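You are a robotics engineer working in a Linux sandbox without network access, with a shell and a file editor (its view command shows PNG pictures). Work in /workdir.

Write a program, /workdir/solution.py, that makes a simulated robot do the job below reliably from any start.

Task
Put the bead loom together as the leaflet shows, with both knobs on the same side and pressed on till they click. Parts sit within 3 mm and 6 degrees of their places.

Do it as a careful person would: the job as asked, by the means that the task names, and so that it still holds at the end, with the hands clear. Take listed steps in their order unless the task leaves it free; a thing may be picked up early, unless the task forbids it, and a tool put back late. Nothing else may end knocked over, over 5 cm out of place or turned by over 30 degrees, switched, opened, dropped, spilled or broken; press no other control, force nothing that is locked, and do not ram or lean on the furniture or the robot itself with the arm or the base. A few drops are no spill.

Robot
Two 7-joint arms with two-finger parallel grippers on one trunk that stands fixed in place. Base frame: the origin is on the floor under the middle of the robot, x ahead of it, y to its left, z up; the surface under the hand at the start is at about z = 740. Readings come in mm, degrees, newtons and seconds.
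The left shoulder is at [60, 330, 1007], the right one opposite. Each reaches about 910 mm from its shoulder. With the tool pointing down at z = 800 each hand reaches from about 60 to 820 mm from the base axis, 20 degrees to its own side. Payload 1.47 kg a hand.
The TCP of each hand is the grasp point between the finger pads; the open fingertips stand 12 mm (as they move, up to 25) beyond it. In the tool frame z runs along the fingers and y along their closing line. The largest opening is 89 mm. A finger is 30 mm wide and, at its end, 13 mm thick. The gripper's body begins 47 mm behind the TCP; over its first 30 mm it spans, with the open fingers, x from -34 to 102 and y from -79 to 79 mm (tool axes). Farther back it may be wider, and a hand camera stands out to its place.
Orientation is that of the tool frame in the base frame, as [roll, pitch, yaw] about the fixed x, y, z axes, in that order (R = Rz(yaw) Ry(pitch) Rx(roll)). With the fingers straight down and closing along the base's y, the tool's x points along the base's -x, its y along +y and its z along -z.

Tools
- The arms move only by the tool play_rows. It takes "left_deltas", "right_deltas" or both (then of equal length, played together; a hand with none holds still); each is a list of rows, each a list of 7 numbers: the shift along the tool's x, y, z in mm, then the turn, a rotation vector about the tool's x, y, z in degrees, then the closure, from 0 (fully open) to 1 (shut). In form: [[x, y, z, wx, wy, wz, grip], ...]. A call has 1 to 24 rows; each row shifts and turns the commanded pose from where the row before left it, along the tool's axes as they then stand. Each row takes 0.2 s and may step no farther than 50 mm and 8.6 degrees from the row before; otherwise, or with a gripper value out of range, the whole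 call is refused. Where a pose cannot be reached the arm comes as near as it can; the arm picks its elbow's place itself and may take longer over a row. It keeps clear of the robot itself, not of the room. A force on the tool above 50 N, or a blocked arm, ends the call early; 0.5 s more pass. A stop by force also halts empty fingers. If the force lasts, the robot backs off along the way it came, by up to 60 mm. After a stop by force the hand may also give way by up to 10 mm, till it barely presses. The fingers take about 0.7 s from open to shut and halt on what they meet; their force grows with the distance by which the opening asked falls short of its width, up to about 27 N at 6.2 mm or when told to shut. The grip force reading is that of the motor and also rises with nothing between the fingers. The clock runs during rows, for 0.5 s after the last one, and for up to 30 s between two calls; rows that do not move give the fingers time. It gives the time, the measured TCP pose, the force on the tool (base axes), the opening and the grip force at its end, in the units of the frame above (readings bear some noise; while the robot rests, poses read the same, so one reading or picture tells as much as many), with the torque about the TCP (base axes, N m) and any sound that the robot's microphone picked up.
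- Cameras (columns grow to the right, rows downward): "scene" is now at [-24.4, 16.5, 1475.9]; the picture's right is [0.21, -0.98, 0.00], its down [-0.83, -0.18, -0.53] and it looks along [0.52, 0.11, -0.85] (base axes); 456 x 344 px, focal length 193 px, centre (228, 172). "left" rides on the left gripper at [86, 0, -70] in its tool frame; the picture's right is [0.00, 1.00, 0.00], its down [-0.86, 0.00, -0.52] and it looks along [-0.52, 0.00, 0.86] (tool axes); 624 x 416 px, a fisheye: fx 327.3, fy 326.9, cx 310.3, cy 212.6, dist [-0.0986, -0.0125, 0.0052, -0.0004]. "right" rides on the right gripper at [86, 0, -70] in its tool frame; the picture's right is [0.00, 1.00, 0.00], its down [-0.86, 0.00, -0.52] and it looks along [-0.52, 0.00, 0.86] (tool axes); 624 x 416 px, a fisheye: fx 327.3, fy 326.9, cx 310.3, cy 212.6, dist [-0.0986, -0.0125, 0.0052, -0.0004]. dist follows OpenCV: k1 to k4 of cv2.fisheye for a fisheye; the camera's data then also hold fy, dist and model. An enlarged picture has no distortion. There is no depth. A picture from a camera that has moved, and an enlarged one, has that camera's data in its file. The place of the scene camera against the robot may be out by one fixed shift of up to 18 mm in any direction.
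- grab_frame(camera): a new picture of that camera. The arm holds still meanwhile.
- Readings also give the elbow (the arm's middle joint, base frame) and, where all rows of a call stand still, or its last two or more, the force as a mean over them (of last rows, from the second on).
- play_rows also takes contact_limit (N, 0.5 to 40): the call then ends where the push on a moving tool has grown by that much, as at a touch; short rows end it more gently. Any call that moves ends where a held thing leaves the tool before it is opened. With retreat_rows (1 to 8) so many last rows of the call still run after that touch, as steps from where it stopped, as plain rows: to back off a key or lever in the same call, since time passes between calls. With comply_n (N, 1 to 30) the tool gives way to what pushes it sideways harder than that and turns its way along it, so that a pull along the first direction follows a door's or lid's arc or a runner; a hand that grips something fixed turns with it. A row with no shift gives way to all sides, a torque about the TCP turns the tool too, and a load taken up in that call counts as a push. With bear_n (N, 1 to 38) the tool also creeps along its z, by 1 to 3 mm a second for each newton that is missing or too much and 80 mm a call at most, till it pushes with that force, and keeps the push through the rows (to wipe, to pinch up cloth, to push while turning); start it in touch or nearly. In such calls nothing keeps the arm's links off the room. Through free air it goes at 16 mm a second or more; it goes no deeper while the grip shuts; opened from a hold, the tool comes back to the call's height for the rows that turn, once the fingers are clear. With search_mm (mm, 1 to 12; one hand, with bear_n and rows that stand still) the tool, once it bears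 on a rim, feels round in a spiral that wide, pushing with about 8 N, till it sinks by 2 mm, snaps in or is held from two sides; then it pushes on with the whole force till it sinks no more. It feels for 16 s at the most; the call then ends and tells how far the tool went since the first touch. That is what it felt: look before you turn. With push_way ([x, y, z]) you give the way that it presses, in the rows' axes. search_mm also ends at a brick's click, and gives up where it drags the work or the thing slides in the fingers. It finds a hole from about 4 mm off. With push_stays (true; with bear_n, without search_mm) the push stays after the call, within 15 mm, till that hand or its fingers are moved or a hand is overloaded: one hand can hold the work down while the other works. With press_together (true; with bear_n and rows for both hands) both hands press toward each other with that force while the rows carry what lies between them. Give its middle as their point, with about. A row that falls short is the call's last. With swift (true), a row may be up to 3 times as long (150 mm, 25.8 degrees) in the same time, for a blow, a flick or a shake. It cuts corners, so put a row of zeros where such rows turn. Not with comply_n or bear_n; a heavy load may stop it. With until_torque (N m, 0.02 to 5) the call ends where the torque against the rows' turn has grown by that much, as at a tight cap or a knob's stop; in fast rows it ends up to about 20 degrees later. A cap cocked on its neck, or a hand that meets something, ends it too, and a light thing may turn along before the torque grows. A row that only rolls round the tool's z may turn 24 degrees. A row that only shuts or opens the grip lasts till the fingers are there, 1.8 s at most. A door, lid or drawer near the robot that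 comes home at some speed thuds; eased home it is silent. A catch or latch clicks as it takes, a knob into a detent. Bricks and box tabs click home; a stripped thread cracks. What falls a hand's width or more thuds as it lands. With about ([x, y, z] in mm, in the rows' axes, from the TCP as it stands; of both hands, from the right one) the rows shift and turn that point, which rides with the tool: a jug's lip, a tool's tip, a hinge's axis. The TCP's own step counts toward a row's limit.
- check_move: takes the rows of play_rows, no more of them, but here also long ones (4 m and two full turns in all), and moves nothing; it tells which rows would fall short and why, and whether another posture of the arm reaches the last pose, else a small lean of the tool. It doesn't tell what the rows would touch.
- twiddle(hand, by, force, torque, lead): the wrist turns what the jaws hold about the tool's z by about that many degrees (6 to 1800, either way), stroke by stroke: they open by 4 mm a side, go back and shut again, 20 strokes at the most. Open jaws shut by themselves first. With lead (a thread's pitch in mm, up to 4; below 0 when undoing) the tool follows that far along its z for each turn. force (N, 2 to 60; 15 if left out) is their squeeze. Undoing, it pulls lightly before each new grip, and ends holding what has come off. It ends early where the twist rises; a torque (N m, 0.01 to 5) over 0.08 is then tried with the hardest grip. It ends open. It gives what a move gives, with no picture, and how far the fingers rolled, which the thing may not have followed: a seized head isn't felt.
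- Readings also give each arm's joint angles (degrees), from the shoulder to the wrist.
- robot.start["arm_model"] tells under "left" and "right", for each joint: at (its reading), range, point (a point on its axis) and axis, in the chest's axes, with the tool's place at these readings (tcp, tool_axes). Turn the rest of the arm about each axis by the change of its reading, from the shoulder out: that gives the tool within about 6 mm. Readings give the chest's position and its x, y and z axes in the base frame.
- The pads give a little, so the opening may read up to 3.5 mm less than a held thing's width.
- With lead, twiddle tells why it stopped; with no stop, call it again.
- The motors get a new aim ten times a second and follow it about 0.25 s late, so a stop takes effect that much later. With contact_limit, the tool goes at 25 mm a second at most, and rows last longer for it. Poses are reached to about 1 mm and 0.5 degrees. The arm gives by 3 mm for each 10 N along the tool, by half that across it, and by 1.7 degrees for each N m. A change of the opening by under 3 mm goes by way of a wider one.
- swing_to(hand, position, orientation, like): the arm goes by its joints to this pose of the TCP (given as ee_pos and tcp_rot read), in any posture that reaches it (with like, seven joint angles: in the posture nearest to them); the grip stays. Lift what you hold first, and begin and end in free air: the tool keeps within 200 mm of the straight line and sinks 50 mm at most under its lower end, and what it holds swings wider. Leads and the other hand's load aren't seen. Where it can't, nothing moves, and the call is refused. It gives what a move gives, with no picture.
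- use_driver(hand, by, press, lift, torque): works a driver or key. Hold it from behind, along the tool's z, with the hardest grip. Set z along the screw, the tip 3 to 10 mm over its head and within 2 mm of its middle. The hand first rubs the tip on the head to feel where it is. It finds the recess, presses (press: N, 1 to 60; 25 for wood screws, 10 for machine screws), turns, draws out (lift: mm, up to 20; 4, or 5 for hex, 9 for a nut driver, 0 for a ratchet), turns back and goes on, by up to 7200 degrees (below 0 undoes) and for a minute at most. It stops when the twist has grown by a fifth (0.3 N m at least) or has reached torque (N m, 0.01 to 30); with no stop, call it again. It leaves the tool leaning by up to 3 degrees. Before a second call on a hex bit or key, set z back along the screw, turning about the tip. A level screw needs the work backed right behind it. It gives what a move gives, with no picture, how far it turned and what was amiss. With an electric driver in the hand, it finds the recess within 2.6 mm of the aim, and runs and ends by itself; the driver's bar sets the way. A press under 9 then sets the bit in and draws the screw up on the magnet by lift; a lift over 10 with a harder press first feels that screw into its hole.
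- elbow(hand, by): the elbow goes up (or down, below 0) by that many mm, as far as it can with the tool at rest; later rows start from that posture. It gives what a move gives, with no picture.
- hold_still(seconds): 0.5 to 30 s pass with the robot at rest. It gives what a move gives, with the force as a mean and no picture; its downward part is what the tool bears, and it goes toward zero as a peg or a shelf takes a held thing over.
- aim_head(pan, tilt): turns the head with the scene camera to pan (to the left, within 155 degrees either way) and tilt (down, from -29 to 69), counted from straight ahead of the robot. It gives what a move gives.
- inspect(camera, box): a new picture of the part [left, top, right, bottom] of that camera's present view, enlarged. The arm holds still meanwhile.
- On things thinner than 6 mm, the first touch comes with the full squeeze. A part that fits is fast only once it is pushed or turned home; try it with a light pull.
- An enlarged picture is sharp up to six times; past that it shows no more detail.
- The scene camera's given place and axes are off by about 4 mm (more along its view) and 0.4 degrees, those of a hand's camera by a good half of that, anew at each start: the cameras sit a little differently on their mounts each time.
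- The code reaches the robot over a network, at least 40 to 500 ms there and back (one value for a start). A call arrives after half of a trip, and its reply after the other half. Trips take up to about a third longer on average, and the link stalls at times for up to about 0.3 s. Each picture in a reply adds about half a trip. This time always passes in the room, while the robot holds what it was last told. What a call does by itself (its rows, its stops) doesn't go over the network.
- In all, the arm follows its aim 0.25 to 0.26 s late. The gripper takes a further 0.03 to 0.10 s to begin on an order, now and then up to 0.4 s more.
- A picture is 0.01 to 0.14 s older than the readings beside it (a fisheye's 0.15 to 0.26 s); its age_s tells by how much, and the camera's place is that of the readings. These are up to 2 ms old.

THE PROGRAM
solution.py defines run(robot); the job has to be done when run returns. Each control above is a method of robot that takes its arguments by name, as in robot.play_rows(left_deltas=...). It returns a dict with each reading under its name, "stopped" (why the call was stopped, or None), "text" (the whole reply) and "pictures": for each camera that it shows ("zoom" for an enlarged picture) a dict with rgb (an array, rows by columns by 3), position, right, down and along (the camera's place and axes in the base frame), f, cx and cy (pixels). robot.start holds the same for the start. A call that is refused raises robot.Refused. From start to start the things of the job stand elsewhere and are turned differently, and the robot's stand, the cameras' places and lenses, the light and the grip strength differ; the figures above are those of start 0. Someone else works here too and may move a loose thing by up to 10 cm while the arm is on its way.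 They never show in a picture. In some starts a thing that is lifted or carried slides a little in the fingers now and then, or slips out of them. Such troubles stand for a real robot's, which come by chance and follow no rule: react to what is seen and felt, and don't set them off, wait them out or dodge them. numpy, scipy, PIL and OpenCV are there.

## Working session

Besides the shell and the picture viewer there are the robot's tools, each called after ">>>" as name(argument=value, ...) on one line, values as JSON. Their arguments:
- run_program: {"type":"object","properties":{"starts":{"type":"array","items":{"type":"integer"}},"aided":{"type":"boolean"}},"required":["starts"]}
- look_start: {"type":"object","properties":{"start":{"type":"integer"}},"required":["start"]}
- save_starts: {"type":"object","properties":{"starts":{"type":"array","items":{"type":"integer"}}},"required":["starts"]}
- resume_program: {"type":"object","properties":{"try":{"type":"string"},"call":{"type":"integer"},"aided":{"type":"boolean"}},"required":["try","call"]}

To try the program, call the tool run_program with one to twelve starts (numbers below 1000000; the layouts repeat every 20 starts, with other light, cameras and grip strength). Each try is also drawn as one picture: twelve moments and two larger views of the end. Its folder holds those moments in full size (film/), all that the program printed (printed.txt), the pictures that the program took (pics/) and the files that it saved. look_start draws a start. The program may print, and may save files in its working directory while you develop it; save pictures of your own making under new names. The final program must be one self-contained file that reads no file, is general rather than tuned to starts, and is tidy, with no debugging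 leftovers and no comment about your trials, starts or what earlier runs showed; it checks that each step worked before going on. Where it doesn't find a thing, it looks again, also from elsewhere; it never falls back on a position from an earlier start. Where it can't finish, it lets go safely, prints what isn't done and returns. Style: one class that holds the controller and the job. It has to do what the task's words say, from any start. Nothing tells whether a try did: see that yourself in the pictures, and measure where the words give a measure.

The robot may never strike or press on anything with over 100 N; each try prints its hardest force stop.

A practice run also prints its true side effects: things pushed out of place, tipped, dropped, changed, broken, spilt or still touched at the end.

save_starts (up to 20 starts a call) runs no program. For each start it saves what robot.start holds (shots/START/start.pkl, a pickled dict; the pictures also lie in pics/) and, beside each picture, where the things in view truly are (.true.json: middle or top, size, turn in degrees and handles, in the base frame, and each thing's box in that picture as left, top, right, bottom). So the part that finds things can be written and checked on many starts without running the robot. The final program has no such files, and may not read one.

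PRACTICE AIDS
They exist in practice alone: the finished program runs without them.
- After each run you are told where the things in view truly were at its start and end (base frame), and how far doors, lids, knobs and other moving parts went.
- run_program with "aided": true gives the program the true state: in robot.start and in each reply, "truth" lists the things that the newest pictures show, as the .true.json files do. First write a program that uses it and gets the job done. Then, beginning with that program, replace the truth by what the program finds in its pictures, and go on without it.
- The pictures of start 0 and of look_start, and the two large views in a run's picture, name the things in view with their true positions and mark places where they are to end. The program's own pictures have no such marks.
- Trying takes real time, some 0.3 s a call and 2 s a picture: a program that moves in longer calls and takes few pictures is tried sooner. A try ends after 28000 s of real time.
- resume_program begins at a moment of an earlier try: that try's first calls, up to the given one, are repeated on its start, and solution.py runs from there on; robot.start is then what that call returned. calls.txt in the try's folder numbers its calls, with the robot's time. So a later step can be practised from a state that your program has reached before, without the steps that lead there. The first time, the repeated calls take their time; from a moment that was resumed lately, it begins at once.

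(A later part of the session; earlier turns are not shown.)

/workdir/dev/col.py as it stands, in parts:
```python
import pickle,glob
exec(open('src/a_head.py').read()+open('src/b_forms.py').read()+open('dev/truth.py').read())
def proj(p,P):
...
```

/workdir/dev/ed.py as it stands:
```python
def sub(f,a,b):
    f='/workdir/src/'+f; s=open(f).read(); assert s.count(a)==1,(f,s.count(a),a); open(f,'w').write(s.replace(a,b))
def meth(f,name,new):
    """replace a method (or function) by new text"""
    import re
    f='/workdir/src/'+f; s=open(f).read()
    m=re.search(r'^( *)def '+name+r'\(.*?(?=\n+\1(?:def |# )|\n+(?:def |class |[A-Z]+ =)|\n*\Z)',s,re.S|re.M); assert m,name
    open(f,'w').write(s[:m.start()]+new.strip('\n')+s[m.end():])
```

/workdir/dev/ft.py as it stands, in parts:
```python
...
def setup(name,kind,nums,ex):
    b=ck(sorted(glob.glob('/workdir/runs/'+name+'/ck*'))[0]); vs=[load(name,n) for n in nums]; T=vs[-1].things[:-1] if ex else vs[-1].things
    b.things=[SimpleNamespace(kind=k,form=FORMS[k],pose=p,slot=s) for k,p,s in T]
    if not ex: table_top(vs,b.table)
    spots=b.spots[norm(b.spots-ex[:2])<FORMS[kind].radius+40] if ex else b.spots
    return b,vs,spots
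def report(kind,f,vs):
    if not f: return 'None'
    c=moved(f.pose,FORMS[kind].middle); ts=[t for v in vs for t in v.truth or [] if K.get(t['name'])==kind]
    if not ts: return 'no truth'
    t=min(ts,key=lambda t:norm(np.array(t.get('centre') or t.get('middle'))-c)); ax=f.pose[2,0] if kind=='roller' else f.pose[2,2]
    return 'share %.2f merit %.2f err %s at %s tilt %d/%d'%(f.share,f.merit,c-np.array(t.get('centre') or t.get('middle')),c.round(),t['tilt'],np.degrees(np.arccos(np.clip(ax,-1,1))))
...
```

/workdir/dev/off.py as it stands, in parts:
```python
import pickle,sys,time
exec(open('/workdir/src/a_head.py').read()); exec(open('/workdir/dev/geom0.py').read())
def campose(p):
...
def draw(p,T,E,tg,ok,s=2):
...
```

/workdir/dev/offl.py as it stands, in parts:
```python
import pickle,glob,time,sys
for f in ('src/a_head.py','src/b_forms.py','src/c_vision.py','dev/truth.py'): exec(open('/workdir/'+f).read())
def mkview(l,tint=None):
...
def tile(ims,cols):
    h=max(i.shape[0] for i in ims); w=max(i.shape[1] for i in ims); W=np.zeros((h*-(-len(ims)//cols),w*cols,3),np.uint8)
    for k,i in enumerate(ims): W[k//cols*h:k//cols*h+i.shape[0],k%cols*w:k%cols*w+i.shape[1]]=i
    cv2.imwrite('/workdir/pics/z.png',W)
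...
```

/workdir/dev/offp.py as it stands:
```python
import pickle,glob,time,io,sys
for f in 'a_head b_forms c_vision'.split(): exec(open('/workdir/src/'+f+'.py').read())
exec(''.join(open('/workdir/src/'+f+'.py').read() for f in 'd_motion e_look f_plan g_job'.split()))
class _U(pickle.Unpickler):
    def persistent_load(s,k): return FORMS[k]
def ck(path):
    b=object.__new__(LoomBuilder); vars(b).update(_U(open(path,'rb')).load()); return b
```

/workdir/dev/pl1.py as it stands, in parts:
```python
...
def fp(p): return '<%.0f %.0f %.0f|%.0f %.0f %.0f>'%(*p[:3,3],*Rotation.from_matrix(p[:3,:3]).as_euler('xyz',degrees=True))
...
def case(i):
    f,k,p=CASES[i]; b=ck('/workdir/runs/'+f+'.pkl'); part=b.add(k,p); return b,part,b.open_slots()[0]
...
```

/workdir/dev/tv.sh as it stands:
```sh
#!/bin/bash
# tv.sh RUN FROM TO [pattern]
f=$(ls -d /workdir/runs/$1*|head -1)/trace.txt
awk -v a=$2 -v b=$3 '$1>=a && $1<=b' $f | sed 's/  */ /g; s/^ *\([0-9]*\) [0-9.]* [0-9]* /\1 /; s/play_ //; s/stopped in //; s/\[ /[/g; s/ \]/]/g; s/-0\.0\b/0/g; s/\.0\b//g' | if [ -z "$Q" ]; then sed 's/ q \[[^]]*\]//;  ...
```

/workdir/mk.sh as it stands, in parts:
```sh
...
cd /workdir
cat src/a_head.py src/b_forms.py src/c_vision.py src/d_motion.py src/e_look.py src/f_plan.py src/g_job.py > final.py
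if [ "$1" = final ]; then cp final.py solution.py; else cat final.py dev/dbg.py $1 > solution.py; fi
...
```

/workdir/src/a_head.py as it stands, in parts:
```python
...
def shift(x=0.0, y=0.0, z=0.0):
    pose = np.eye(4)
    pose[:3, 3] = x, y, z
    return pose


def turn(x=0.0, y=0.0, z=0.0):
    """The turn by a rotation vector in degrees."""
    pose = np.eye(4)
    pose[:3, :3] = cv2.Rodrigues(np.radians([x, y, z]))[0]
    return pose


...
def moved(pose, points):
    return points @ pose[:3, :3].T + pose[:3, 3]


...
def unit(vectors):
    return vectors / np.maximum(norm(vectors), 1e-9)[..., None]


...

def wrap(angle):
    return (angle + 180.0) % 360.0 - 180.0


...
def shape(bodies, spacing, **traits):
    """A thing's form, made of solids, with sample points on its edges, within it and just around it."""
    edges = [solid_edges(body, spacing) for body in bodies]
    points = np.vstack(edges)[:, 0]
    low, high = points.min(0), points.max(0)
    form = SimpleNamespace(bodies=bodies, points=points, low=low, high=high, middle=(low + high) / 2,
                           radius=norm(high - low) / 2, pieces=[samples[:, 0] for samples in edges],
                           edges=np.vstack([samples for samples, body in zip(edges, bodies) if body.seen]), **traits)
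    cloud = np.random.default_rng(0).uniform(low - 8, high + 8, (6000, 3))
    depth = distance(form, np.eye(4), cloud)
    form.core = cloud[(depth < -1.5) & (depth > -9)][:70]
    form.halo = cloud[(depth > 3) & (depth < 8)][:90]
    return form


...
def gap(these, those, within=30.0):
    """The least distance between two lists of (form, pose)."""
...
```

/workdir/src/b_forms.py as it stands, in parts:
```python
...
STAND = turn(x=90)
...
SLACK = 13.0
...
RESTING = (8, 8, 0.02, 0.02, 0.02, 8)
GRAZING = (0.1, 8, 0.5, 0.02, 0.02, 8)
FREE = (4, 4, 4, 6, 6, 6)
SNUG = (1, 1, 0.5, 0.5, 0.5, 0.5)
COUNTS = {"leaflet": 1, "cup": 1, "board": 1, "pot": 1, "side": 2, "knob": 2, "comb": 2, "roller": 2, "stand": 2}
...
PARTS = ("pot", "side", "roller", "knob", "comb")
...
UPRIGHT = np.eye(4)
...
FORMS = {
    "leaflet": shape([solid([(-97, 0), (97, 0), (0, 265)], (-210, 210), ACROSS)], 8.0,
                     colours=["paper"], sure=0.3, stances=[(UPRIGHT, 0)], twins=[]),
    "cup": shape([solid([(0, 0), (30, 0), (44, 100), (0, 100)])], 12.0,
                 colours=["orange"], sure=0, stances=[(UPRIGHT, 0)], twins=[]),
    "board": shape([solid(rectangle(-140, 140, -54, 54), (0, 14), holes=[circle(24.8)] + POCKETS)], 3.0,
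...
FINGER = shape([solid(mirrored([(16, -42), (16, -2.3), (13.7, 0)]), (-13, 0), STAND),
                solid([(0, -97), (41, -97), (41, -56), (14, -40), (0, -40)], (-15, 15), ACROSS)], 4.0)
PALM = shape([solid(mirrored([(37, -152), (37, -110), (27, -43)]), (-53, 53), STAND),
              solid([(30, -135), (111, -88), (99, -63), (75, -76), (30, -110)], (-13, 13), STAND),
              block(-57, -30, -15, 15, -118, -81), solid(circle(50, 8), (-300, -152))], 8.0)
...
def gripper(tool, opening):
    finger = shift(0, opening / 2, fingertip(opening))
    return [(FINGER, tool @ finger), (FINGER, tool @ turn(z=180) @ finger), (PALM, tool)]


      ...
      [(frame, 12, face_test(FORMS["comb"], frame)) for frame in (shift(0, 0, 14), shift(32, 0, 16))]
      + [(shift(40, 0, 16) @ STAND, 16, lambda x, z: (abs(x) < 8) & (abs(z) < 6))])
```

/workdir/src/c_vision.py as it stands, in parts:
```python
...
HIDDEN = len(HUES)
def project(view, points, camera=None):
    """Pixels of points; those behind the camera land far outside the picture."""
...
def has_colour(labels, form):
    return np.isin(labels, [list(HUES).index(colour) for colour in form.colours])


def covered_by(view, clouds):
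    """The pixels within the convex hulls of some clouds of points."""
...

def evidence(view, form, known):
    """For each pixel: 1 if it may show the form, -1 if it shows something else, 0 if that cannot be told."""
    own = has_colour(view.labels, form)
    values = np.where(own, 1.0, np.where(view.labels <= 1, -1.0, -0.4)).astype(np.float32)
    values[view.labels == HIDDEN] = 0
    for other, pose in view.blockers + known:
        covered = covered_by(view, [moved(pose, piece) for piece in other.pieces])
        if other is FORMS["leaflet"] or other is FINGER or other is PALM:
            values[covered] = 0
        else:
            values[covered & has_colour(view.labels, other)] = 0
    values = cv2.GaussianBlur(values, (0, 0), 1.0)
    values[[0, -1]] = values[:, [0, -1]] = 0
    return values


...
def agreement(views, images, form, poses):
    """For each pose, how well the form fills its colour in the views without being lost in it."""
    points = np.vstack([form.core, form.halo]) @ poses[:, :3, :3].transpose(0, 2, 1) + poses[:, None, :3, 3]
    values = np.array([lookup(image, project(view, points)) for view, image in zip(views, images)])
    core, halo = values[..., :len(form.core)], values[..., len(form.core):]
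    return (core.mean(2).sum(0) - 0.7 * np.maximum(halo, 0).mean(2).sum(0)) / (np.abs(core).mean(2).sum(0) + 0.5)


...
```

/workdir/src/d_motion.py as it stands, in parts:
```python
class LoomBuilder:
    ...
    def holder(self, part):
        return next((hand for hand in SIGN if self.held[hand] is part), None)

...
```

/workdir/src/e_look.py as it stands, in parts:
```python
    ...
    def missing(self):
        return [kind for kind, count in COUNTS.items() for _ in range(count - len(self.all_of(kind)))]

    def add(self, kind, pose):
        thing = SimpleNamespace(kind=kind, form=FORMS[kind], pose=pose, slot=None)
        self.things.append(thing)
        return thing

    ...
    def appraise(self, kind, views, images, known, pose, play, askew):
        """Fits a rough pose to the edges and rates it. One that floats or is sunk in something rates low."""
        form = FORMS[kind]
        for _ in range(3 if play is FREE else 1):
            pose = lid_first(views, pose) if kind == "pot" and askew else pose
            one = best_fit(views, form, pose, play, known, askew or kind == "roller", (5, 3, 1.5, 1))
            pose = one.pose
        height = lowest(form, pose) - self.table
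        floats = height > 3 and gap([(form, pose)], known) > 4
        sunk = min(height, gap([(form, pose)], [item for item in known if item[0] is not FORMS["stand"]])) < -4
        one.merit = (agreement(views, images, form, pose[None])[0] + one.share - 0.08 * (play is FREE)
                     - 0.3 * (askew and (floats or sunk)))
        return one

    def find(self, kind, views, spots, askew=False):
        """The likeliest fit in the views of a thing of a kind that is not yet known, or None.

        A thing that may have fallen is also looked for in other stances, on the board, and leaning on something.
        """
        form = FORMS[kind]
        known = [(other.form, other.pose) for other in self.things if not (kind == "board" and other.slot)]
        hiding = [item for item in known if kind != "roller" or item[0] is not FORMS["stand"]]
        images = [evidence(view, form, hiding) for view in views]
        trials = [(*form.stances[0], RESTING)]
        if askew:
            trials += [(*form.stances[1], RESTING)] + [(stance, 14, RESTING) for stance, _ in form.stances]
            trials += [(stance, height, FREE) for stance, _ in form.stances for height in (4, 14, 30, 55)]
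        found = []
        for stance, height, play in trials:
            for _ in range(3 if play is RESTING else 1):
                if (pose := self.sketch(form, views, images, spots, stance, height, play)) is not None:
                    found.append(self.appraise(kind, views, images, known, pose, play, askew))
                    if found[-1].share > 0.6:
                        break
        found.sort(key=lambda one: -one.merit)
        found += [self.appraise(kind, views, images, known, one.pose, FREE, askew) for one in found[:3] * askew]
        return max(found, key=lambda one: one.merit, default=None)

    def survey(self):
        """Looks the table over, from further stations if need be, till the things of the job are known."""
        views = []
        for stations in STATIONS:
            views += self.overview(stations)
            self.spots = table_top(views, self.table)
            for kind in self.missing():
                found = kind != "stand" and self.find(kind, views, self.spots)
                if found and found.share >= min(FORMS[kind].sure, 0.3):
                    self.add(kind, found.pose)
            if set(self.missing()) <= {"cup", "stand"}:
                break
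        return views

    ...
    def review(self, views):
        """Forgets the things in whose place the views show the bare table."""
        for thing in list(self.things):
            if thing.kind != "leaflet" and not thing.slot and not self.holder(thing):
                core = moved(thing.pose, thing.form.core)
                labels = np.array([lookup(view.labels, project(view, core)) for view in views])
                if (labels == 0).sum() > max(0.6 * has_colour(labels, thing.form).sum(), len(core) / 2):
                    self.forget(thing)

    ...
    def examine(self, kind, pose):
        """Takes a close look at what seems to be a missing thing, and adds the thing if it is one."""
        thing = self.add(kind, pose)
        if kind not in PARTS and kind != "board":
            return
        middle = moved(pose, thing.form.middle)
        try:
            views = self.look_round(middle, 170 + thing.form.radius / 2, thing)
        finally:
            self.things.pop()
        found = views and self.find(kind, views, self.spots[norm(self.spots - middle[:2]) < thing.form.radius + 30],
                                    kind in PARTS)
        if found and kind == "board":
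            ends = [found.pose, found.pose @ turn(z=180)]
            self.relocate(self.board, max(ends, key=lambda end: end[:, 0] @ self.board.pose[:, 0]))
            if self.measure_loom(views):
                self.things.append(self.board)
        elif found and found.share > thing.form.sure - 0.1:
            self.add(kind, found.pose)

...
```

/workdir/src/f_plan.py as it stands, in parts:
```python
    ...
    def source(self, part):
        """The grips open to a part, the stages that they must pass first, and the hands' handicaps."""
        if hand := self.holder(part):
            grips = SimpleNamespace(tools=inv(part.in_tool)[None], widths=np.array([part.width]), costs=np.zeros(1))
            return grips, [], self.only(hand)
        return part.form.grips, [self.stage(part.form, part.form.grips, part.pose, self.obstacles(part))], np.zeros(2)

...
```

View /workdir/pics/z.png

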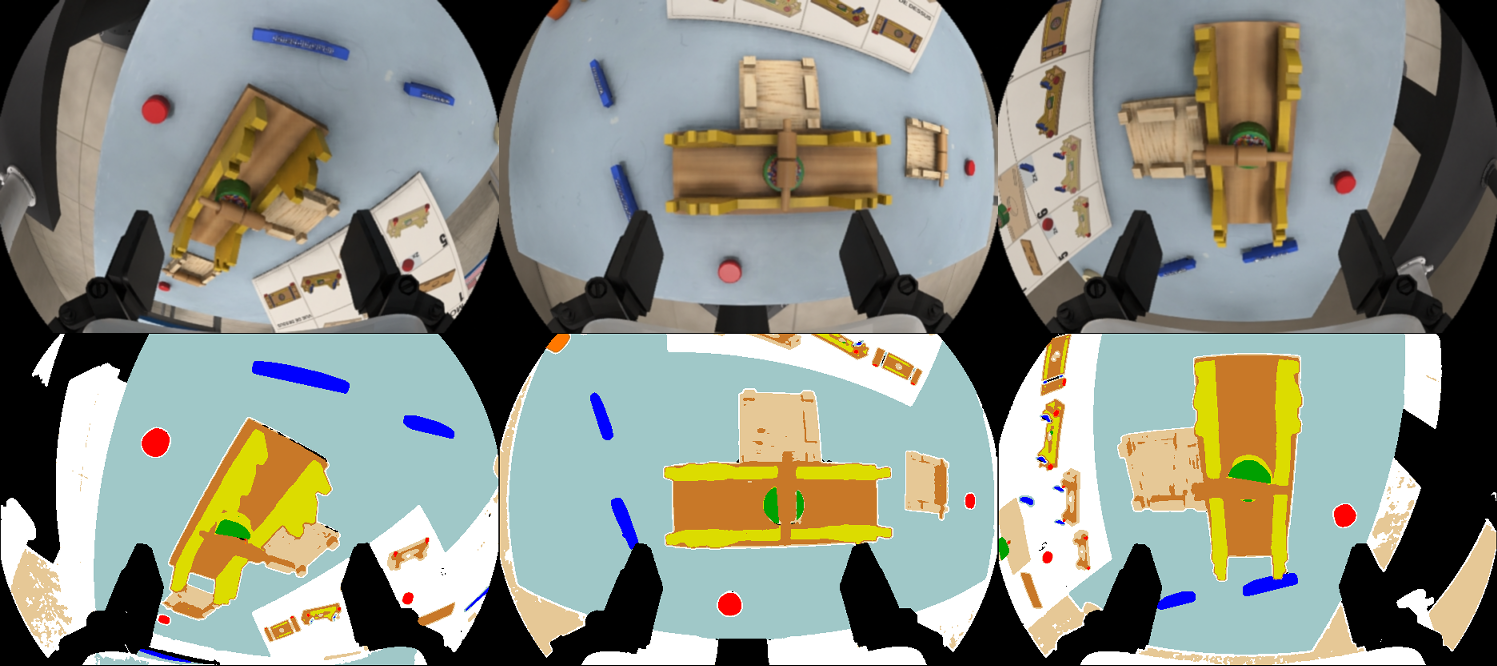

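```bash
cd /workdir && cat > /tmp/a.py <<'E'
import sys; sys.argv=sys.argv[:1]
exec(open('/workdir/dev/pl1.py').read())
b,part,slot=case(2); grips,stages,h=b.source(part); st=stages[0]; form=part.form
c=st.costs.min(2).min(0)
for g in np.flatnonzero(np.isfinite(c))[::2]:
    print(g,round(c[g],1),round(grips.costs[g],1),grips.widths[g],fp(grips.tools[g]),round(gap(gripper(grips.tools[g],grips.widths[g]+SLACK),[(form,UPRIGHT)],4.0),1))
print(len(grips.costs),[(w,(grips.widths==w).sum()) for w in set(grips.widths)])
E
python /tmp/a.py; for r in 023_start21 023_start22 024_start38 025_start40; do echo $r; W=190 dev/tv.sh $r 0 2000 | grep -B12 'left the tool\|slipped' | grep -v 'fit \|shoot\|direct_plan' | tail -9; done
```

```text
2880 0.7 3.8 16 <30 22 16|90 0 0> -1.8
2882 0.7 3.2 16 <35 22 16|90 0 0> -1.8
2884 0.7 3.0 16 <40 22 16|90 0 0> -1.8
2886 0.7 3.2 16 <45 22 16|90 0 0> -1.8
2888 0.7 4.0 16 <50 22 16|90 0 0> 2.5
2948 0.7 4.0 16 <44 24 16|90 0 15> 0.8
3008 1.3 3.8 16 <38 24 16|90 0 30> -1.2
3068 1.9 4.0 16 <31 23 16|90 0 45> -1.8
3420 1.3 4.0 16 <31 -23 16|90 0 135> -1.8
3480 1.1 3.8 16 <38 -24 16|90 0 150> -1.2
3540 1.1 4.0 16 <44 -24 16|90 0 165> 0.8
3600 0.5 4.0 16 <50 -22 16|90 0 180> 2.5
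3602 0.5 3.2 16 <45 -22 16|90 0 180> -1.8
3604 0.5 3.0 16 <40 -22 16|90 0 180> -1.8
3606 0.5 3.2 16 <35 -22 16|90 0 180> -1.8
3608 0.5 3.8 16 <30 -22 16|90 0 180> -1.8
3668 0.9 3.9 16 <36 -24 16|90 0 -165> -1.8
3728 1.6 3.8 16 <42 -24 16|90 0 -150> -1.8
3788 2.9 4.2 16 <49 -23 16|90 0 -135> -0.8
4140 1.1 4.2 16 <49 23 16|90 0 -45> -0.8
4200 0.9 3.8 16 <42 24 16|90 0 -30> -1.8
4260 1.1 3.9 16 <36 24 16|90 0 -15> -1.8
4320 [(np.int64(16), np.int64(1440)), (np.int64(12), np.int64(2880))]
023_start21
234 < check_hold None <17 0 24.9|180 44.9 0>err[-0.2 -1.9 0.6] yaw -36/-86.3 tilt 0
234 > advance slot:knob<46 0 0|0 90 0>
234 > place right slot:knob<46 0 0|0 90 0>
234 > park left
234 > travel right <359.1 41.4 796.4|159.2 -43.1 16.9> [<386.1 42.5 796.4|159.2 -43.1 16.9>]
236 . right 24 [422.5 -180. 873.3] [170.7 -5.6 -32.] F [0.2 1.3 0.2] w 0 STOP row 24 (right hand): the held thing left the tool; the commanded 
236 ! travel the right hand was stopped on its way: row 24 (right hand): the held thing left the tool; the commanded pose is now the measured one
236 ! place the right hand was stopped on its way: row 24 (right hand): the held thing left the tool; the commanded pose is now the measured one
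236 ! advance the right hand was stopped on its way: row 24 (right hand): the held thing left the tool; the commanded pose is now the measured one
023_start22
92 > advance slot:pot<0 0 4|0 0 0>
92 > place left slot:pot<0 0 4|0 0 0>
92 > park right
92 > travel left <366.4 -2.2 804.5|-180 14.9 -99.7> [<366.4 -2.2 780.5|-180 14.9 -99.7>]
94 . left 24 [402.4 97.7 810.8] [180. 14.9 -52.6] F [0.1 -0.5 -0.4] w 47.5 
95 . left 11 [366.7 -1.6 805.6] [179.9 15. -99.6] F [-0.8 0.5 -0.9] w 0.1 STOP row 11 (left hand): the held thing left the tool; the commanded 
95 ! travel the left hand was stopped on its way: row 11 (left hand): the held thing left the tool; the commanded pose is now the measured one
95 ! place the left hand was stopped on its way: row 11 (left hand): the held thing left the tool; the commanded pose is now the measured one
95 ! advance the left hand was stopped on its way: row 11 (left hand): the held thing left the tool; the commanded pose is now the measured one
024_start38
368 < check_hold None <-23.1 0.2 32.9|-135 0 -90>err[-0.2 0.7 1.4] yaw -167/16 tilt 90
368 > advance slot:pot<0 0 4|0 0 0>
368 > place left slot:pot<0 0 4|0 0 0>
368 > park right
368 > travel left <325.7 -32.3 808.6|180 -45 -127.9> [<325.6 -32.3 784.6|180 -45 -127.9>]
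370 . left 24 [410.2 146.9 801.5] [-179.8 9.5 -95.6] F [-0.6 -0.9 0.4] w 0.2 STOP row 12 (left hand): the held thing left the tool; the commanded 
370 ! travel the left hand was stopped on its way: row 12 (left hand): the held thing left the tool; the commanded pose is now the measured one
370 ! place the left hand was stopped on its way: row 12 (left hand): the held thing left the tool; the commanded pose is now the measured one
370 ! advance the left hand was stopped on its way: row 12 (left hand): the held thing left the tool; the commanded pose is now the measured one
025_start40
794 . left 24 [399.7 461.6 1017.6] [179.5 0.1 0.] F [-0.1 -0.1 -0.2] w 88.3 
795 . left 2 [399.7 461.3 1017.5] [179.5 0.1 0.] F [0.6 0. 0.4] w 88.3 
796 . swing left 0 [400.3 460.5 1019.8] [180. -0.1 0.2] F [0.4 0.8 0.7] w 88.3 
796 > travel right <412.7 -185.7 801.6|-158.9 -44.1 131.8> [<390.1 -171 801.6|-158.9 -44.1 131.8>]
798 HEARD play_rows ['heard: thud']
798 . right 24 [408.1 -298.9 891.2] [-169.3 -26.5 80.2] F [1. -0.7 -0.2] w 0 STOP row 22 (right hand): the held thing left the tool; the commanded 
798 ! travel the right hand was stopped on its way: row 22 (right hand): the held thing left the tool; the commanded pose is now the measured one
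798 ! place the right hand was stopped on its way: row 22 (right hand): the held thing left the tool; the commanded pose is now the measured one
798 ! advance the right hand was stopped on its way: row 22 (right hand): the held thing left the tool; the commanded pose is now the measured one
```

```bash
cd /workdir && W=170 dev/tv.sh 025_start44 80 780 | grep -v ' fit \| \. \|travel\|park\|look_at\|shoot\|direct_plan\|pairing\|> measure\|> find\|withdraw\|> check_hold\|> examine\|stand\|cup\|> side_view\|< side_view\|> seek\|> recover\|> insert\|> advance\|! advance' | cut -c1-150 | head -120
```

```text
80 DROPPED pot
80 ! place staged drop
80 > check_loom
94 < measure True board<300.5 -200 740|0 0 -81.8>err[-0.5 1. -0.] yaw -82/-81.8 tilt 0
94 < measure_loom True board<300.5 -200 740|0 0 -81.8>err[-0.5 1. -0.] yaw -82/-81.8 tilt 0
94 > place left slot:pot<0 0 4|0 0 0>
106 < check_hold None <-9.8 -0.1 50.1|-160.2 -54.4 -24>err[0.1 0.5 -4.9] yaw -133/60.7 tilt 0
107 < measure True board<299.8 -200.2 740|0 0 -81.8>err[-0.2 0.8 -0.] yaw -82/-81.8 tilt 0
107 < measure_loom True board<299.8 -200.2 740|0 0 -81.8>err[-0.2 0.8 -0.] yaw -82/-81.8 tilt 0
107 ! place the pot turned in the fingers
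107 > check_loom
121 < measure True board<300.1 -199.8 740|0 0 -81.8>err[0.1 1.2 -0.] yaw -82/-81.8 tilt 0
121 < measure_loom True board<300.1 -199.8 740|0 0 -81.8>err[0.1 1.2 -0.] yaw -82/-81.8 tilt 0
121 > place left slot:pot<0 0 4|0 0 0>
135 < check_hold None <-9.9 -0.2 49.9|-160.2 -54.4 -24.1>err[-2.5 -3.8 -1.8] yaw 108/-111.9 tilt 71
136 < measure True board<299.9 -200.8 740|0 0 -81.7>err[-0.1 0.2 -0.] yaw -82/-81.7 tilt 0
136 < measure_loom True board<299.9 -200.8 740|0 0 -81.7>err[-0.1 0.2 -0.] yaw -82/-81.7 tilt 0
139 > wiggle left slot:pot<0 0 4|0 0 0> 3
141 > wiggle left slot:pot<0 0 4|0 0 0> 3
142 < insert False 
153 < check_hold None <-10 -0.1 49.8|-160.2 -54.4 -24.1>err[-2.6 -3.6 -2.1] yaw 108/-111.9 tilt 71
154 < measure True board<300.8 -198 740|0 0 -81.7>err[-0.2 0. -0.] yaw -82/-81.7 tilt 0
154 < measure_loom True board<300.8 -198 740|0 0 -81.7>err[-0.2 0. -0.] yaw -82/-81.7 tilt 0
157 > wiggle left slot:pot<0 0 4|0 0 0> 3
159 > wiggle left slot:pot<0 0 4|0 0 0> 3
160 < insert False 
171 < check_hold None <-9.7 -0.4 50.1|-160.2 -54.3 -24.1>err[-2.5 -3.8 -2.3] yaw 110/-111.3 tilt 72
172 < measure True board<302.3 -194.1 740|0 0 -81.6>err[-0.7 -0.1 -0.] yaw -82/-81.6 tilt 0
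172 < measure_loom True board<302.3 -194.1 740|0 0 -81.6>err[-0.7 -0.1 -0.] yaw -82/-81.6 tilt 0
175 > wiggle left slot:pot<0 0 4|0 0 0> 3
177 > wiggle left slot:pot<0 0 4|0 0 0> 3
178 < insert False 
189 < check_hold None <-9.7 -0.4 50.1|-160.2 -54.3 -24.1>err[-1.7 -3.6 -2.5] yaw 113/-111.5 tilt 75
190 < measure True board<304.3 -190.1 740|0 0 -81.6>err[-0.7 -0.1 -0.] yaw -82/-81.6 tilt 0
190 < measure_loom True board<304.3 -190.1 740|0 0 -81.6>err[-0.7 -0.1 -0.] yaw -82/-81.6 tilt 0
193 > wiggle left slot:pot<0 0 4|0 0 0> 3
195 > wiggle left slot:pot<0 0 4|0 0 0> 3
196 < insert False 
207 < check_hold None <-9.4 -0.3 50.4|-160.2 -54.3 -24.1>err[-2.1 -3.5 -2.7] yaw 113/-112.1 tilt 75
208 < measure True board<305.4 -188 740|0 0 -81.6>err[-0.6 0. -0.] yaw -82/-81.6 tilt 0
208 < measure_loom True board<305.4 -188 740|0 0 -81.6>err[-0.6 0. -0.] yaw -82/-81.6 tilt 0
211 > wiggle left slot:pot<0 0 4|0 0 0> 3
213 > wiggle left slot:pot<0 0 4|0 0 0> 3
214 < insert False 
225 < check_hold None <-9.3 -0.3 50.4|-160.2 -54.3 -24>err[-2. -3.6 -3.9] yaw 120/-111.6 tilt 78
226 < measure True board<307.4 -183.1 740|0 0 -81.5>err[-0.6 -0.1 -0.] yaw -82/-81.5 tilt 0
226 < measure_loom True board<307.4 -183.1 740|0 0 -81.5>err[-0.6 -0.1 -0.] yaw -82/-81.5 tilt 0
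229 > wiggle left slot:pot<0 0 4|0 0 0> 3
231 > wiggle left slot:pot<0 0 4|0 0 0> 3
232 < insert False 
243 < check_hold None <-9.7 -0.2 50|-160.2 -54.3 -24>err[-2. -2.9 -3.5] yaw 120/-111.5 tilt 79
244 < measure True board<311.1 -178.2 740|0 0 -81.4>err[0.1 -0.2 -0.] yaw -81/-81.4 tilt 0
244 < measure_loom True board<311.1 -178.2 740|0 0 -81.4>err[0.1 -0.2 -0.] yaw -81/-81.4 tilt 0
247 > wiggle left slot:pot<0 0 4|0 0 0> 3
249 > wiggle left slot:pot<0 0 4|0 0 0> 3
250 < insert False 
252 ! place the pot does not go in
252 > check_loom
266 < measure True board<311.9 -173.6 740|0 0 -81.4>err[-0.1 0.4 -0.] yaw -81/-81.4 tilt 0
266 < measure_loom True board<311.9 -173.6 740|0 0 -81.4>err[-0.1 0.4 -0.] yaw -81/-81.4 tilt 0
266 > place left slot:pot<0 0 4|0 0 0>
280 < check_hold None <-9.7 -0.2 50|-160.2 -54.3 -24>err[-1.4 -2.5 -4.2] yaw 122/-111.1 tilt 80
281 < measure True board<312.2 -174.7 740|0 0 -81.3>err[0.2 -0.7 -0.] yaw -81/-81.3 tilt 0
281 < measure_loom True board<312.2 -174.7 740|0 0 -81.3>err[0.2 -0.7 -0.] yaw -81/-81.3 tilt 0
284 > wiggle left slot:pot<0 0 4|0 0 0> 3
286 > wiggle left slot:pot<0 0 4|0 0 0> 3
287 < insert True 
291 < measure True board<313.1 -171.3 740|0 0 -81.2>err[-0.9 0.6 -0.] yaw -81/-81.2 tilt 0
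291 < measure_loom True board<313.1 -171.3 740|0 0 -81.2>err[-0.9 0.6 -0.] yaw -81/-81.2 tilt 0
291 < seated 0.37 pot
291 > check_loom
305 < measure True board<313.3 -170.8 740|0 0 -81.2>err[-0.7 1.2 -0.] yaw -81/-81.2 tilt 0
305 < measure_loom True board<313.3 -170.8 740|0 0 -81.2>err[-0.7 1.2 -0.] yaw -81/-81.2 tilt 0
305 < seated 0.44 pot
305 > forget pot<313.3 -170.8 744|0 0 -81.2>
317 < find fit(0.86,224)<323.2 -157.4 769.4|94.7 -7 -35.7> poterr[0.4 0.7 -1.] yaw 134/-35.7 tilt 86
329 < find fit(0.70,257)<303 -185.6 768.5|88.3 -14.1 145.2> poterr[-0.2 0.4 -0.] yaw 134/145.2 tilt 86
329 < table_plan plan(left,2.2,w48,grip<-13.2 0 17|0 90 0>,<312.4 -171.9 782.2|-179.1 1.7 -125.2> <433.7 196.4 776.7|165 0 -98>) 
331 > grasp left pot<303 -185.6 768.5|88.3 -14.1 145.2> <312.4 -171.9 782.2|-179.1 1.7 -125.2> 48
336 < measure True pot<303.6 -185.2 768.5|88.3 -14.1 144.4>err[0.7 0.6 -0.] yaw 134/144.4 tilt 86
339 < measure False pot<303.6 -185.2 768.5|88.3 -14.1 144.4>err[0.7 0.6 -0.] yaw 134/144.4 tilt 86
339 > forget pot<303.6 -185.2 768.5|88.3 -14.1 144.4>
339 ! grasp the pot is not where it was
340 > check_loom
354 < measure True board<313.5 -170.8 740|0 0 -81.2>err[-0.5 1.2 -0.] yaw -81/-81.2 tilt 0
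354 < measure_loom True board<313.5 -170.8 740|0 0 -81.2>err[-0.5 1.2 -0.] yaw -81/-81.2 tilt 0
354 < seated 0.47 pot
366 < find fit(0.86,225)<323.1 -157.1 769.5|94.8 -5 -35.7> poterr[0.3 1. -0.9] yaw 134/-35.7 tilt 86
378 < find fit(0.80,262)<303 -185.1 768.1|83.6 54.6 138.9> poterr[0. 0.7 0.2] yaw 134/138.9 tilt 86
378 < table_plan plan(left,2.5,w48,grip<-16.7 0 17|0 90 0>,<313.6 -173.1 785.8|174.8 3.7 -125.9> <481.3 307.3 780.1|-165 0 93.2>) 
380 > grasp left pot<303 -185.1 768.1|83.6 54.6 138.9> <313.6 -173.1 785.8|174.8 3.7 -125.9> 48
385 < measure True pot<303.5 -185.3 768.1|83.6 54.6 139>err[0.5 0.5 0.2] yaw 134/139 tilt 86
388 < measure True pot<303.9 -185.3 768.1|83.6 54.6 139>err[0.9 0.5 0.2] yaw 134/139 tilt 86
390 < grasp <-14.5 8.3 16.8|-180 89.9 150> 
400 < check_hold None <16.9 0 16.7|-90.1 -60 90.1>err[0.4 0.7 0.3] yaw 134/139 tilt 86
400 < table_plan plan(left,2.2,w48,grip<-14.5 8.4 16.9|156.3 89.9 126.3>,<503 325.2 780.1|165 -0.1 -85.6>) 
400 > lay_down left plan(left,2.2,w48,grip<-14.5 8.4 16.9|156.3 89.9 126.3>,<503 325.2 780.1|165 -0.1 -85.6>)
404 < check_hold None <17 0 16.8|-90.1 -60 90.1>err[-0.5 1.1 -0.4] yaw -177/-175.7 tilt 89
407 > grasp left pot<500 308 764|90 45 -175.6> <497.1 346.3 771.2|180 45 94.4> 48
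412 < measure True pot<501.4 307.8 764|90 45 -176.3>err[-0.7 -0.2 -0.] yaw -176/-176.3 tilt 90
415 < measure True pot<501.3 307.7 764.6|90 45 -176.1>err[-0.8 -0.3 0.6] yaw -176/-176.1 tilt 90
418 < measure True pot<499.3 307.6 764.6|90 45 179.4>err[-1.5 -0.4 0.6] yaw -176/179.4 tilt 90
420 < grasp <-5 5 38.5|180 -44.9 -45> 
422 < check_hold None <-21.9 -0.4 32.5|-144.8 -29.9 -54.7>err[-1.2 0.1 0.5] yaw -177/179.4 tilt 90
422 > place left slot:pot<0 0 4|0 0 0>
427 < check_hold None <-23.8 -0.5 32.1|-141.5 -31.9 -56.4>err[1.2 -0.3 -0.9] yaw -120/-111.3 tilt 4
428 < measure True board<313.4 -171.7 740|0 0 -81.2>err[-0.6 0.3 -0.] yaw -81/-81.2 tilt 0
428 < measure_loom True board<313.4 -171.7 740|0 0 -81.2>err[-0.6 0.3 -0.] yaw -81/-81.2 tilt 0
431 > wiggle left slot:pot<0 0 4|0 0 0> 3
433 < insert True 
437 < measure True board<311.9 -171.5 740|0 0 -81.1>err[-0.1 0.5 -0.] yaw -81/-81.1 tilt 0
437 < measure_loom True board<311.9 -171.5 740|0 0 -81.1>err[-0.1 0.5 -0.] yaw -81/-81.1 tilt 0
437 < seated 0.95 pot
437 > grasp left side<443.2 -50.5 750.5|0 0 -87.4> <439.8 25.4 789.7|180 0 -87.4> 12
441 < measure True side<443.2 -50.6 750.5|0 0 -87.5>err[0.2 0.4 -0.3] yaw -87/-87.5 tilt 0
444 < measure True side<443.2 -49.6 750.5|0 0 -87.5>err[0.2 1.4 -0.3] yaw -87/-87.5 tilt 0
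446 < grasp <-75.7 0 39.3|180 0.1 0> 
448 < check_hold None <76 0.1 39.5|180 0.1 0.1>err[0.1 1.6 -0.4] yaw -87/-87.4 tilt 0
448 > place left slot:side<0 38 14|0 0 0>
452 DROPPED side
```

```bash
cd /workdir && F=' fit \| \. \|travel\|park\|look_at\|shoot\|direct_plan\|pairing\|> measure\|> find\|withdraw\|> check_hold\|> examine\|stand\|cup\|> side_view\|< side_view\|> seek\|> recover\|> insert\|> advance\|! advance\|measure_loom\|board\|wiggle'; W=170 dev/tv.sh 025_start44 452 770 | grep -v "$F" | cut -c1-140 | head -70; echo; W=170 dev/tv.sh 025_start40 423 800 | grep -v "$F" | cut -c1-140 | head -50
```

```text
452 DROPPED side
452 ! place staged drop
452 > check_loom
467 < seated 0.92 pot
467 > place left slot:side<0 38 14|0 0 0>
479 < check_hold None <59.4 -0.1 50.8|-179.9 -2.1 0.3>err[0. 2. 2.6] yaw -81/-81.4 tilt 0
488 < insert False 
497 < check_hold None <58.4 -0.3 52.2|-179.9 -4.1 0.4>err[-0.1 2. 3.2] yaw -81/-81.2 tilt 0
504 < insert False 
507 < check_hold None <58.5 0.3 52.3|-179.9 -4.1 0.4>err[-0.6 2.8 4.3] yaw -80/-80.4 tilt 0
514 < insert False 
517 < check_hold None <58.4 -0.3 52.2|-179.9 -4.1 0.3>err[-0.5 2.5 5.3] yaw -80/-80.3 tilt 0
524 < insert False 
533 < check_hold None <57 -0.5 54|-179.8 -6.2 0.4>err[0.2 2.5 2.7] yaw -79/-79.8 tilt 0
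540 < insert False 
543 < check_hold None <56.8 -0.4 53.9|-179.8 -6.2 0.4>err[-0.4 3. 4.6] yaw -79/-79.3 tilt 0
550 < insert False 
553 < check_hold None <57.1 -0.7 54.2|-179.8 -6.2 0.3>err[-0.6 2.4 5.1] yaw -78/-78.7 tilt 0
560 < insert False 
562 ! place the side does not go in
562 > check_loom
576 < seated 0.90 pot
576 > place left slot:side<0 38 14|0 0 0>
582 < check_hold None <57 -0.5 54.1|-179.8 -6.2 0.4>err[-0.2 2.6 4.9] yaw -77/-77.7 tilt 0
589 < insert False 
598 < check_hold None <55.9 -0.3 55.5|-179.8 -8.5 0.4>err[0. 2.7 3.9] yaw -77/-77.6 tilt 0
605 < insert False 
608 < check_hold None <56 -0.2 55.7|-179.8 -8.5 0.4>err[-0.1 1.8 5.2] yaw -76/-76.6 tilt 1
615 < insert False 
618 < check_hold None <56.1 -0.2 55.8|-179.8 -8.5 0.4>err[-0.3 2.9 4.6] yaw -76/-76.6 tilt 1
625 < insert False 
634 < check_hold None <54.2 -0.3 57.5|-179.8 -10.6 0.4>err[-0.9 2.8 3.] yaw -76/-76 tilt 0
641 < insert False 
644 < check_hold None <54.1 -0.1 57.4|-179.8 -10.7 0.4>err[-0.9 3.5 4.3] yaw -75/-75.5 tilt 0
651 < insert False 
654 < check_hold None <54.2 -0.3 57.5|-179.8 -10.7 0.3>err[0. 2.7 5.5] yaw -74/-74.6 tilt 1
661 < insert False 
663 ! place the side does not go in
663 > check_loom
677 < seated 0.91 pot
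677 > place left slot:side<0 38 14|0 0 0>
683 < check_hold None <54.5 -0.5 57.8|-179.8 -10.7 0.3>err[0.6 -2.9 5.2] yaw 106/105.8 tilt 0
688 < insert False 
699 < check_hold None <56.1 -0.5 63.1|-179.8 -10.5 0.2>err[-0.6 -0.3 -0.2] yaw 106/105.9 tilt 0
703 < insert True 
707 < seated 0.99 side
707 > grasp left side<503.3 -48.1 750.5|0 0 -87.4> <499.9 27.8 783.7|-180 0 -87.4> 12
712 < measure True side<503.3 -47.5 750.5|0 0 -87.5>err[0.3 1.5 -0.3] yaw -87/-87.5 tilt 0
715 < measure True side<503 -46.7 750.5|0 0 -87.5>err[0. 2.3 -0.3] yaw -87/-87.5 tilt 0
717 < grasp <-75.6 0 33.4|180 -0.2 0> 
719 < check_hold None <75.6 0 33.9|180 -0.2 0>err[0.1 1.4 0.] yaw -88/-87.5 tilt 0
719 > place left slot:side<0 -38 14|0 0 0>
723 < check_hold None <75.5 -0.1 33.7|180 -0.2 0>err[-0.5 1.4 -0.6] yaw -74/-74.1 tilt 0
729 < insert True 
733 < seated 0.96 side
733 > choose_knob_side
736 > grasp right roller<532.4 -316.7 761|0 0 151.2> <528.1 -314.3 776.2|180 0 -28.8> 22
740 < measure True roller<532.9 -316.2 761|0 0 151.6>err[-0.4 0.7 -0.] yaw -118/151.6 tilt 90
743 < measure True roller<532.4 -316.1 761|0 0 151.6>err[-0.8 0.8 -0.] yaw -118/151.6 tilt 90
745 < grasp <5 0 15.3|-180 0 -180> 
747 < check_hold None <4.9 0 15.1|-180 0.1 -180>err[-1.5 1.5 -0.1] yaw -118/151.9 tilt 90
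747 > place right slot:roller<119.5 0 50.8|0 0 90>
751 < check_hold None <5 0.4 15.2|-180 0.1 -180>err[1.1 1.5 -0.6] yaw 106/15.5 tilt 90
756 < insert True 
760 < seated 0.73 roller
760 > grasp right roller<503 -370.7 761|180 0 149.8> <498.7 -368.2 776.2|-180 0 -30.2> 22
765 < measure True roller<504.7 -369.2 761|-180 0 151.6>err[-0.6 0.7 -0.] yaw -118/151.6 tilt 90
768 < measure True roller<504.4 -369.2 761|-180 0 151.6>err[-0.9 0.7 -0.] yaw -118/151.6 tilt 90
770 < grasp <5.2 0 -15.3|0 0.1 180> 

423 DROPPED knob
423 ! place staged drop
423 > forget knob<470.1 -201.9 789.1|-47.8 36.7 -46.5>
436 < find fit(0.98,168)<485.6 -212.7 745.5|0.5 2.8 28.3> knoberr[0. -0.6 -0.5] yaw 81/28.3 tilt 0
448 < find fit(0.80,160)<486.5 -212.6 746.8|2.7 3.6 -151.7> knoberr[-0.2 -0.4 0.8] yaw 81/-151.7 tilt 0
451 > grasp right knob<486.5 -212.6 746.8|2.7 3.6 -151.7> <489.9 -213.9 776.7|-179.2 40.6 -16.2> 32
455 < measure True knob<486.3 -212.3 746.8|2.7 3.6 -151.9>err[-0.4 -0.2 0.8] yaw 81/-151.9 tilt 0
458 < measure True knob<486.3 -212.3 747.1|2.7 3.6 -153.2>err[-0.4 -0.2 1.1] yaw 81/-153.2 tilt 0
461 < measure True knob<485.2 -216 747.6|2.7 3.6 -152.6>err[-1.5 -3.9 1.6] yaw 81/-152.6 tilt 0
463 < grasp <-4.5 4.5 30|180 44.8 135> 
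465 < check_hold None <16.6 -0.1 25.8|-144.8 -29.9 125.3>err[-0.5 0.5 1.8] yaw 82/-152.7 tilt 0
465 > place right slot:knob<46 0 0|0 90 0>
477 < check_hold None <14.3 0 30.9|-145.8 -29.3 125.8>err[-2.2 -2.1 -6.] yaw -120/58.4 tilt 87
477 > steady left slot:knob<46 0 0|0 90 0> [[ns,<412 -168.6 773.3|-140.7 -37.9 123.6>],[ns,<398.6 -192 788.9|140.7 37.9 -56.4>],[ns,<425 -18
481 > grasp left side<360.4 -10.5 754.1|0 0 -119.8> <322.6 -76.5 787.3|-180 0 60.2> 12
485 < measure True side<360.7 -11.4 754.1|0 0 -120>err[-0.3 -0.4 0.3] yaw 60/-120 tilt 0
488 < measure True side<361.1 -11.1 754.1|0 0 -119.9>err[0.1 -0.1 0.3] yaw 60/-119.9 tilt 0
490 < grasp <75.4 0 32.7|180 0 180> 
492 < check_hold None <14.3 0.3 30.9|-145.8 -29.3 125.8>err[-2.1 -2. -6.1] yaw -120/58.3 tilt 87
494 > press right slot:knob<46 0 0|0 90 0>
507 < press False 
511 < check_hold None <14.2 0.3 30.8|-145.8 -29.3 125.8>err[-1.8 -2.4 -5.] yaw -120/63.3 tilt 89
513 > press right slot:knob<46 0 0|0 90 0>
526 < press False 
529 < check_hold None <14.4 0.2 31|-145.8 -29.3 125.8>err[-2.4 -1.9 -5.5] yaw -119/63.2 tilt 88
531 > press right slot:knob<46 0 0|0 90 0>
544 < press False 
547 < check_hold None <14.4 0.2 31|-145.8 -29.3 125.8>err[-1.9 -2.3 -6.] yaw -120/60.6 tilt 88
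549 > press right slot:knob<46 0 0|0 90 0>
559 < press False 
563 < check_hold None <14.4 0.2 31|-145.8 -29.3 125.8>err[-2.6 -2.2 -5.] yaw -120/61.6 tilt 88
565 > press right slot:knob<46 0 0|0 90 0>
575 < press False 
578 < check_hold None <14.6 0.3 31.2|-145.8 -29.3 125.8>err[-2.7 -2.6 -5.] yaw -119/62.1 tilt 88
580 > press right slot:knob<46 0 0|0 90 0>
590 < press False 
593 < check_hold None <14.8 0.2 31.4|-145.8 -29.3 125.8>err[-2.6 -2.4 -5.3] yaw -119/63.1 tilt 88
595 > press right slot:knob<46 0 0|0 90 0>
606 < press False 
608 ! place the knob does not go in
610 > check_loom
626 < seated 0.92 pot
626 < seated 0.91 side
626 < seated 0.95 side
626 < seated 0.83 roller
626 < seated 0.85 roller
626 > place right slot:knob<46 0 0|0 90 0>
641 < check_hold None <14.2 -0.1 30.8|-145.8 -29.3 125.8>err[1.4 4.2 -4.1] yaw -121/58.8 tilt 89
641 > steady left slot:knob<46 0 0|0 90 0> [[ns,<411.9 -164.7 797.4|124.7 -30.6 -174.9>],[ns,<400.6 -183.5 775.4|-124.7 30.6 5.1>],[ns,<415.
643 check: left hand would fall short: row 14, 15, 16 (row 14: the arm would meet the other arm; short by 6 mm and 1 degrees; no clear postu
```

```bash
cd /workdir && cat > /tmp/e.py <<'E'
exec(open('/workdir/dev/ed.py').read())
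sub('a_head.py','''def wrap(angle):''','''def levelled(pose):
    """The pose tipped so that those of its axes that are nearly level become level."""
    up = pose[:3, :3] @ unit(pose[2, :3] * (np.abs(pose[2, :3]) > 0.17))
    return shift(*pose[:3, 3]) @ turn(*np.degrees(np.cross(up, (0, 0, 1)))) @ shift(*-pose[:3, 3]) @ pose


def wrap(angle):''')
sub('a_head.py','''    form.core = cloud[(depth < -1.5) & (depth > -9)][:70]
''','''    form.bulk = cloud[depth < -2.5]
    form.core = cloud[(depth < -1.5) & (depth > -9)][:70]
''')
sub('b_forms.py','''FREE = (4, 4, 4, 6, 6, 6)
''','''LEVEL = (4, 4, 4, 0.02, 0.02, 6)
FREE = (4, 4, 4, 6, 6, 6)
''')
sub('b_forms.py','''      + [(shift(40, 0, 16) @ STAND, 16, lambda x, z: (abs(x) < 8) & (abs(z) < 6))])''',
'''      + [(shift(43, 0, 16) @ STAND, 16, lambda x, z: (abs(x + 3) < 8) & (abs(z) < 6)),
         (shift(0, 0, 14.5) @ STAND, 29, lambda x, z: (abs(x) < 29) & (abs(z) < 3))])''')
meth('c_vision.py','evidence','''
def dotted_by(view, clouds):
    """The pixels close to the points of some clouds."""
    mask = np.zeros(view.rgb.shape[:2], np.uint8)
    for points in clouds:
        column, row = np.clip(project(view, points), 0, np.array(mask.shape[::-1]) - 1).astype(int).T
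        mask[row, column] = 1
    return cv2.dilate(mask, np.ones((3, 3))) > 0


def evidence(view, form, known):
    """For each pixel: 1 if it may show the form, -1 if it shows something else, 0 if that cannot be told.

    A roller on the board has the board's colour, and is only told where it hides the parts that stand there.
    """
    own = has_colour(view.labels, form)
    values = np.where(own, 1.0, np.where(view.labels <= 1, -1.0, -0.4)).astype(np.float32)
    values[view.labels == HIDDEN] = 0
    standing = [moved(pose, other.bulk) for other, pose in known if other is FORMS["side"] or other is FORMS["pot"]]
    for other, pose in view.blockers + known:
        covered = covered_by(view, [moved(pose, piece) for piece in other.pieces])
        if other is FORMS["board"] and form is FORMS["roller"]:
            covered &= ~dotted_by(view, standing)
        if other is FORMS["leaflet"] or other is FINGER or other is PALM:
            values[covered] = 0
        else:
            values[covered & has_colour(view.labels, other)] = 0
    values = cv2.GaussianBlur(values, (0, 0), 1.0)
    values[[0, -1]] = values[:, [0, -1]] = 0
    return values
''')
sub('e_look.py','''        one.merit = (agreement(views, images, form, pose[None])[0] + one.share - 0.08 * (play is FREE)
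                     - 0.3 * (askew and (floats or sunk)))
''','''        one.sound = not (askew and (floats or sunk))
        one.merit = agreement(views, images, form, pose[None])[0] + one.share - 0.08 * (play is FREE) + 0.3 * one.sound
''')
sub('e_look.py','''            trials += [(*form.stances[1], RESTING)] + [(stance, 14, RESTING) for stance, _ in form.stances]
''','''            trials += [(*form.stances[1], RESTING)]
            trials += [(stance, height, RESTING) for stance, _ in form.stances for height in (14, 28, 38)]
''')
sub('e_look.py','''        found.sort(key=lambda one: -one.merit)
        found += [self.appraise(kind, views, images, known, one.pose, FREE, askew) for one in found[:3] * askew]
''','''        for play, start in ((FREE, np.copy), (LEVEL, levelled)) * askew:
            found.sort(key=lambda one: -one.merit)
            found += [self.appraise(kind, views, images, known, start(one.pose), play, askew) for one in found[:3]]
''')
sub('e_look.py','''    def add(self, kind, pose):''','''    def lost(self):
        return [kind for kind in self.missing() if kind == "board" or kind in PARTS]

    def add(self, kind, pose):''')
sub('e_look.py','''        """Forgets the things in whose place the views show the bare table."""
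        for thing in list(self.things):
            if thing.kind != "leaflet" and not thing.slot and not self.holder(thing):''','''        """Forgets the loose parts in whose place the views show the bare table."""
        for thing in list(self.things):
            if thing.kind in PARTS and not thing.slot and not self.holder(thing):''')
sub('e_look.py','''            for kind in self.missing():
                if rough := self.find(kind, views, self.spots, kind in PARTS):
                    self.examine(kind, rough.pose)
            if not set(self.missing()) & {"board", *PARTS}:
''','''            for kind in self.lost():
                if rough := self.find(kind, views, self.spots, kind in PARTS):
                    self.examine(kind, rough.pose)
            if not self.lost():
''')
sub('e_look.py','''        if kind not in PARTS and kind != "board":
            return
''','')
sub('e_look.py','''        elif found and found.share > thing.form.sure - 0.1:''','''        elif found and found.share > thing.form.sure + (-0.1 if found.sound else 0.15):''')
E
python /tmp/e.py && cat > /tmp/a.py <<'E'
import sys; sys.argv=sys.argv[:1]
exec(open('/workdir/dev/ft.py').read())
b,vs,spots=setup('025_start41','roller',[77,78,79],None)
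for k in range(3):
    t=time.time(); f=b.find('roller',vs,spots,True); print(report('roller',f,vs),f.sound,time.time()-t)
known=[(o.form,o.pose) for o in b.things]
ims=[draw(v,[(FORMS['roller'],f.pose)],0.8) for v in vs]+[cv2.resize(cv2.cvtColor(np.uint8(127+127*evidence(v,FORMS['roller'],[i for i in known if i[0] is not FORMS['stand']])),cv2.COLOR_GRAY2BGR),None,fx=.8,fy=.8) for v in vs]
tile(ims,3)
E
python /tmp/a.py; python dev/pl1.py 1 | grep -v "^pot\|^side\|^comb"
```

```text
share 0.88 merit 1.83 err [-1.1 -0.5 -0.1] at [506. -60. 789.] tilt 90/89 True 16.82924222946167
share 0.87 merit 1.75 err [-1.1 -0.6 -0.2] at [506. -60. 789.] tilt 90/89 True 16.728226900100708
share 0.87 merit 1.76 err [-1.1 -0.5 -0.2] at [506. -60. 789.] tilt 90/89 True 16.45220398902893
  pick left -0.4 48 <-9 0 19|180 -75 0> <505 334 774|180 15 64>
  pick left -0.4 48 <9 0 19|180 -75 180> <505 334 774|180 15 64>
  pick left -0.3 48 <-13 0 20|180 -75 0> <505 335 777|180 15 64>
  pick left -0.3 48 <13 0 20|180 -75 180> <505 335 777|180 15 64>
  pick left -0.2 48 <-8 0 22|180 -60 0> <505 336 773|180 30 64>
  checked 5 2904
  direct_plan None 0.2s
  table_plan None 1.7s
  hand_plan None 5.3s
  checked 0 0
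  direct_plan None 0.0s
  table_plan None 0.7s
  hand_plan None 0.0s
  pick left 0.7 29 <0 22 14|-90 0 180> <528 237 768|-180 0 -60>
  pick left 0.7 29 <-0 -22 15|-90 0 0> <528 237 768|180 -0 -60>
  pick left 0.8 29 <-5 22 14|-90 0 180> <531 232 768|-180 0 -60>
  pick left 0.8 29 <5 -22 15|-90 0 0> <531 232 768|180 -0 -60>
  pick left 0.8 29 <-5 -22 15|-90 0 0> <526 241 768|180 -0 -60>
  checked 5 176
  direct_plan None 0.3s
  table_plan None 1.1s
  hand_plan None 8.4s
```

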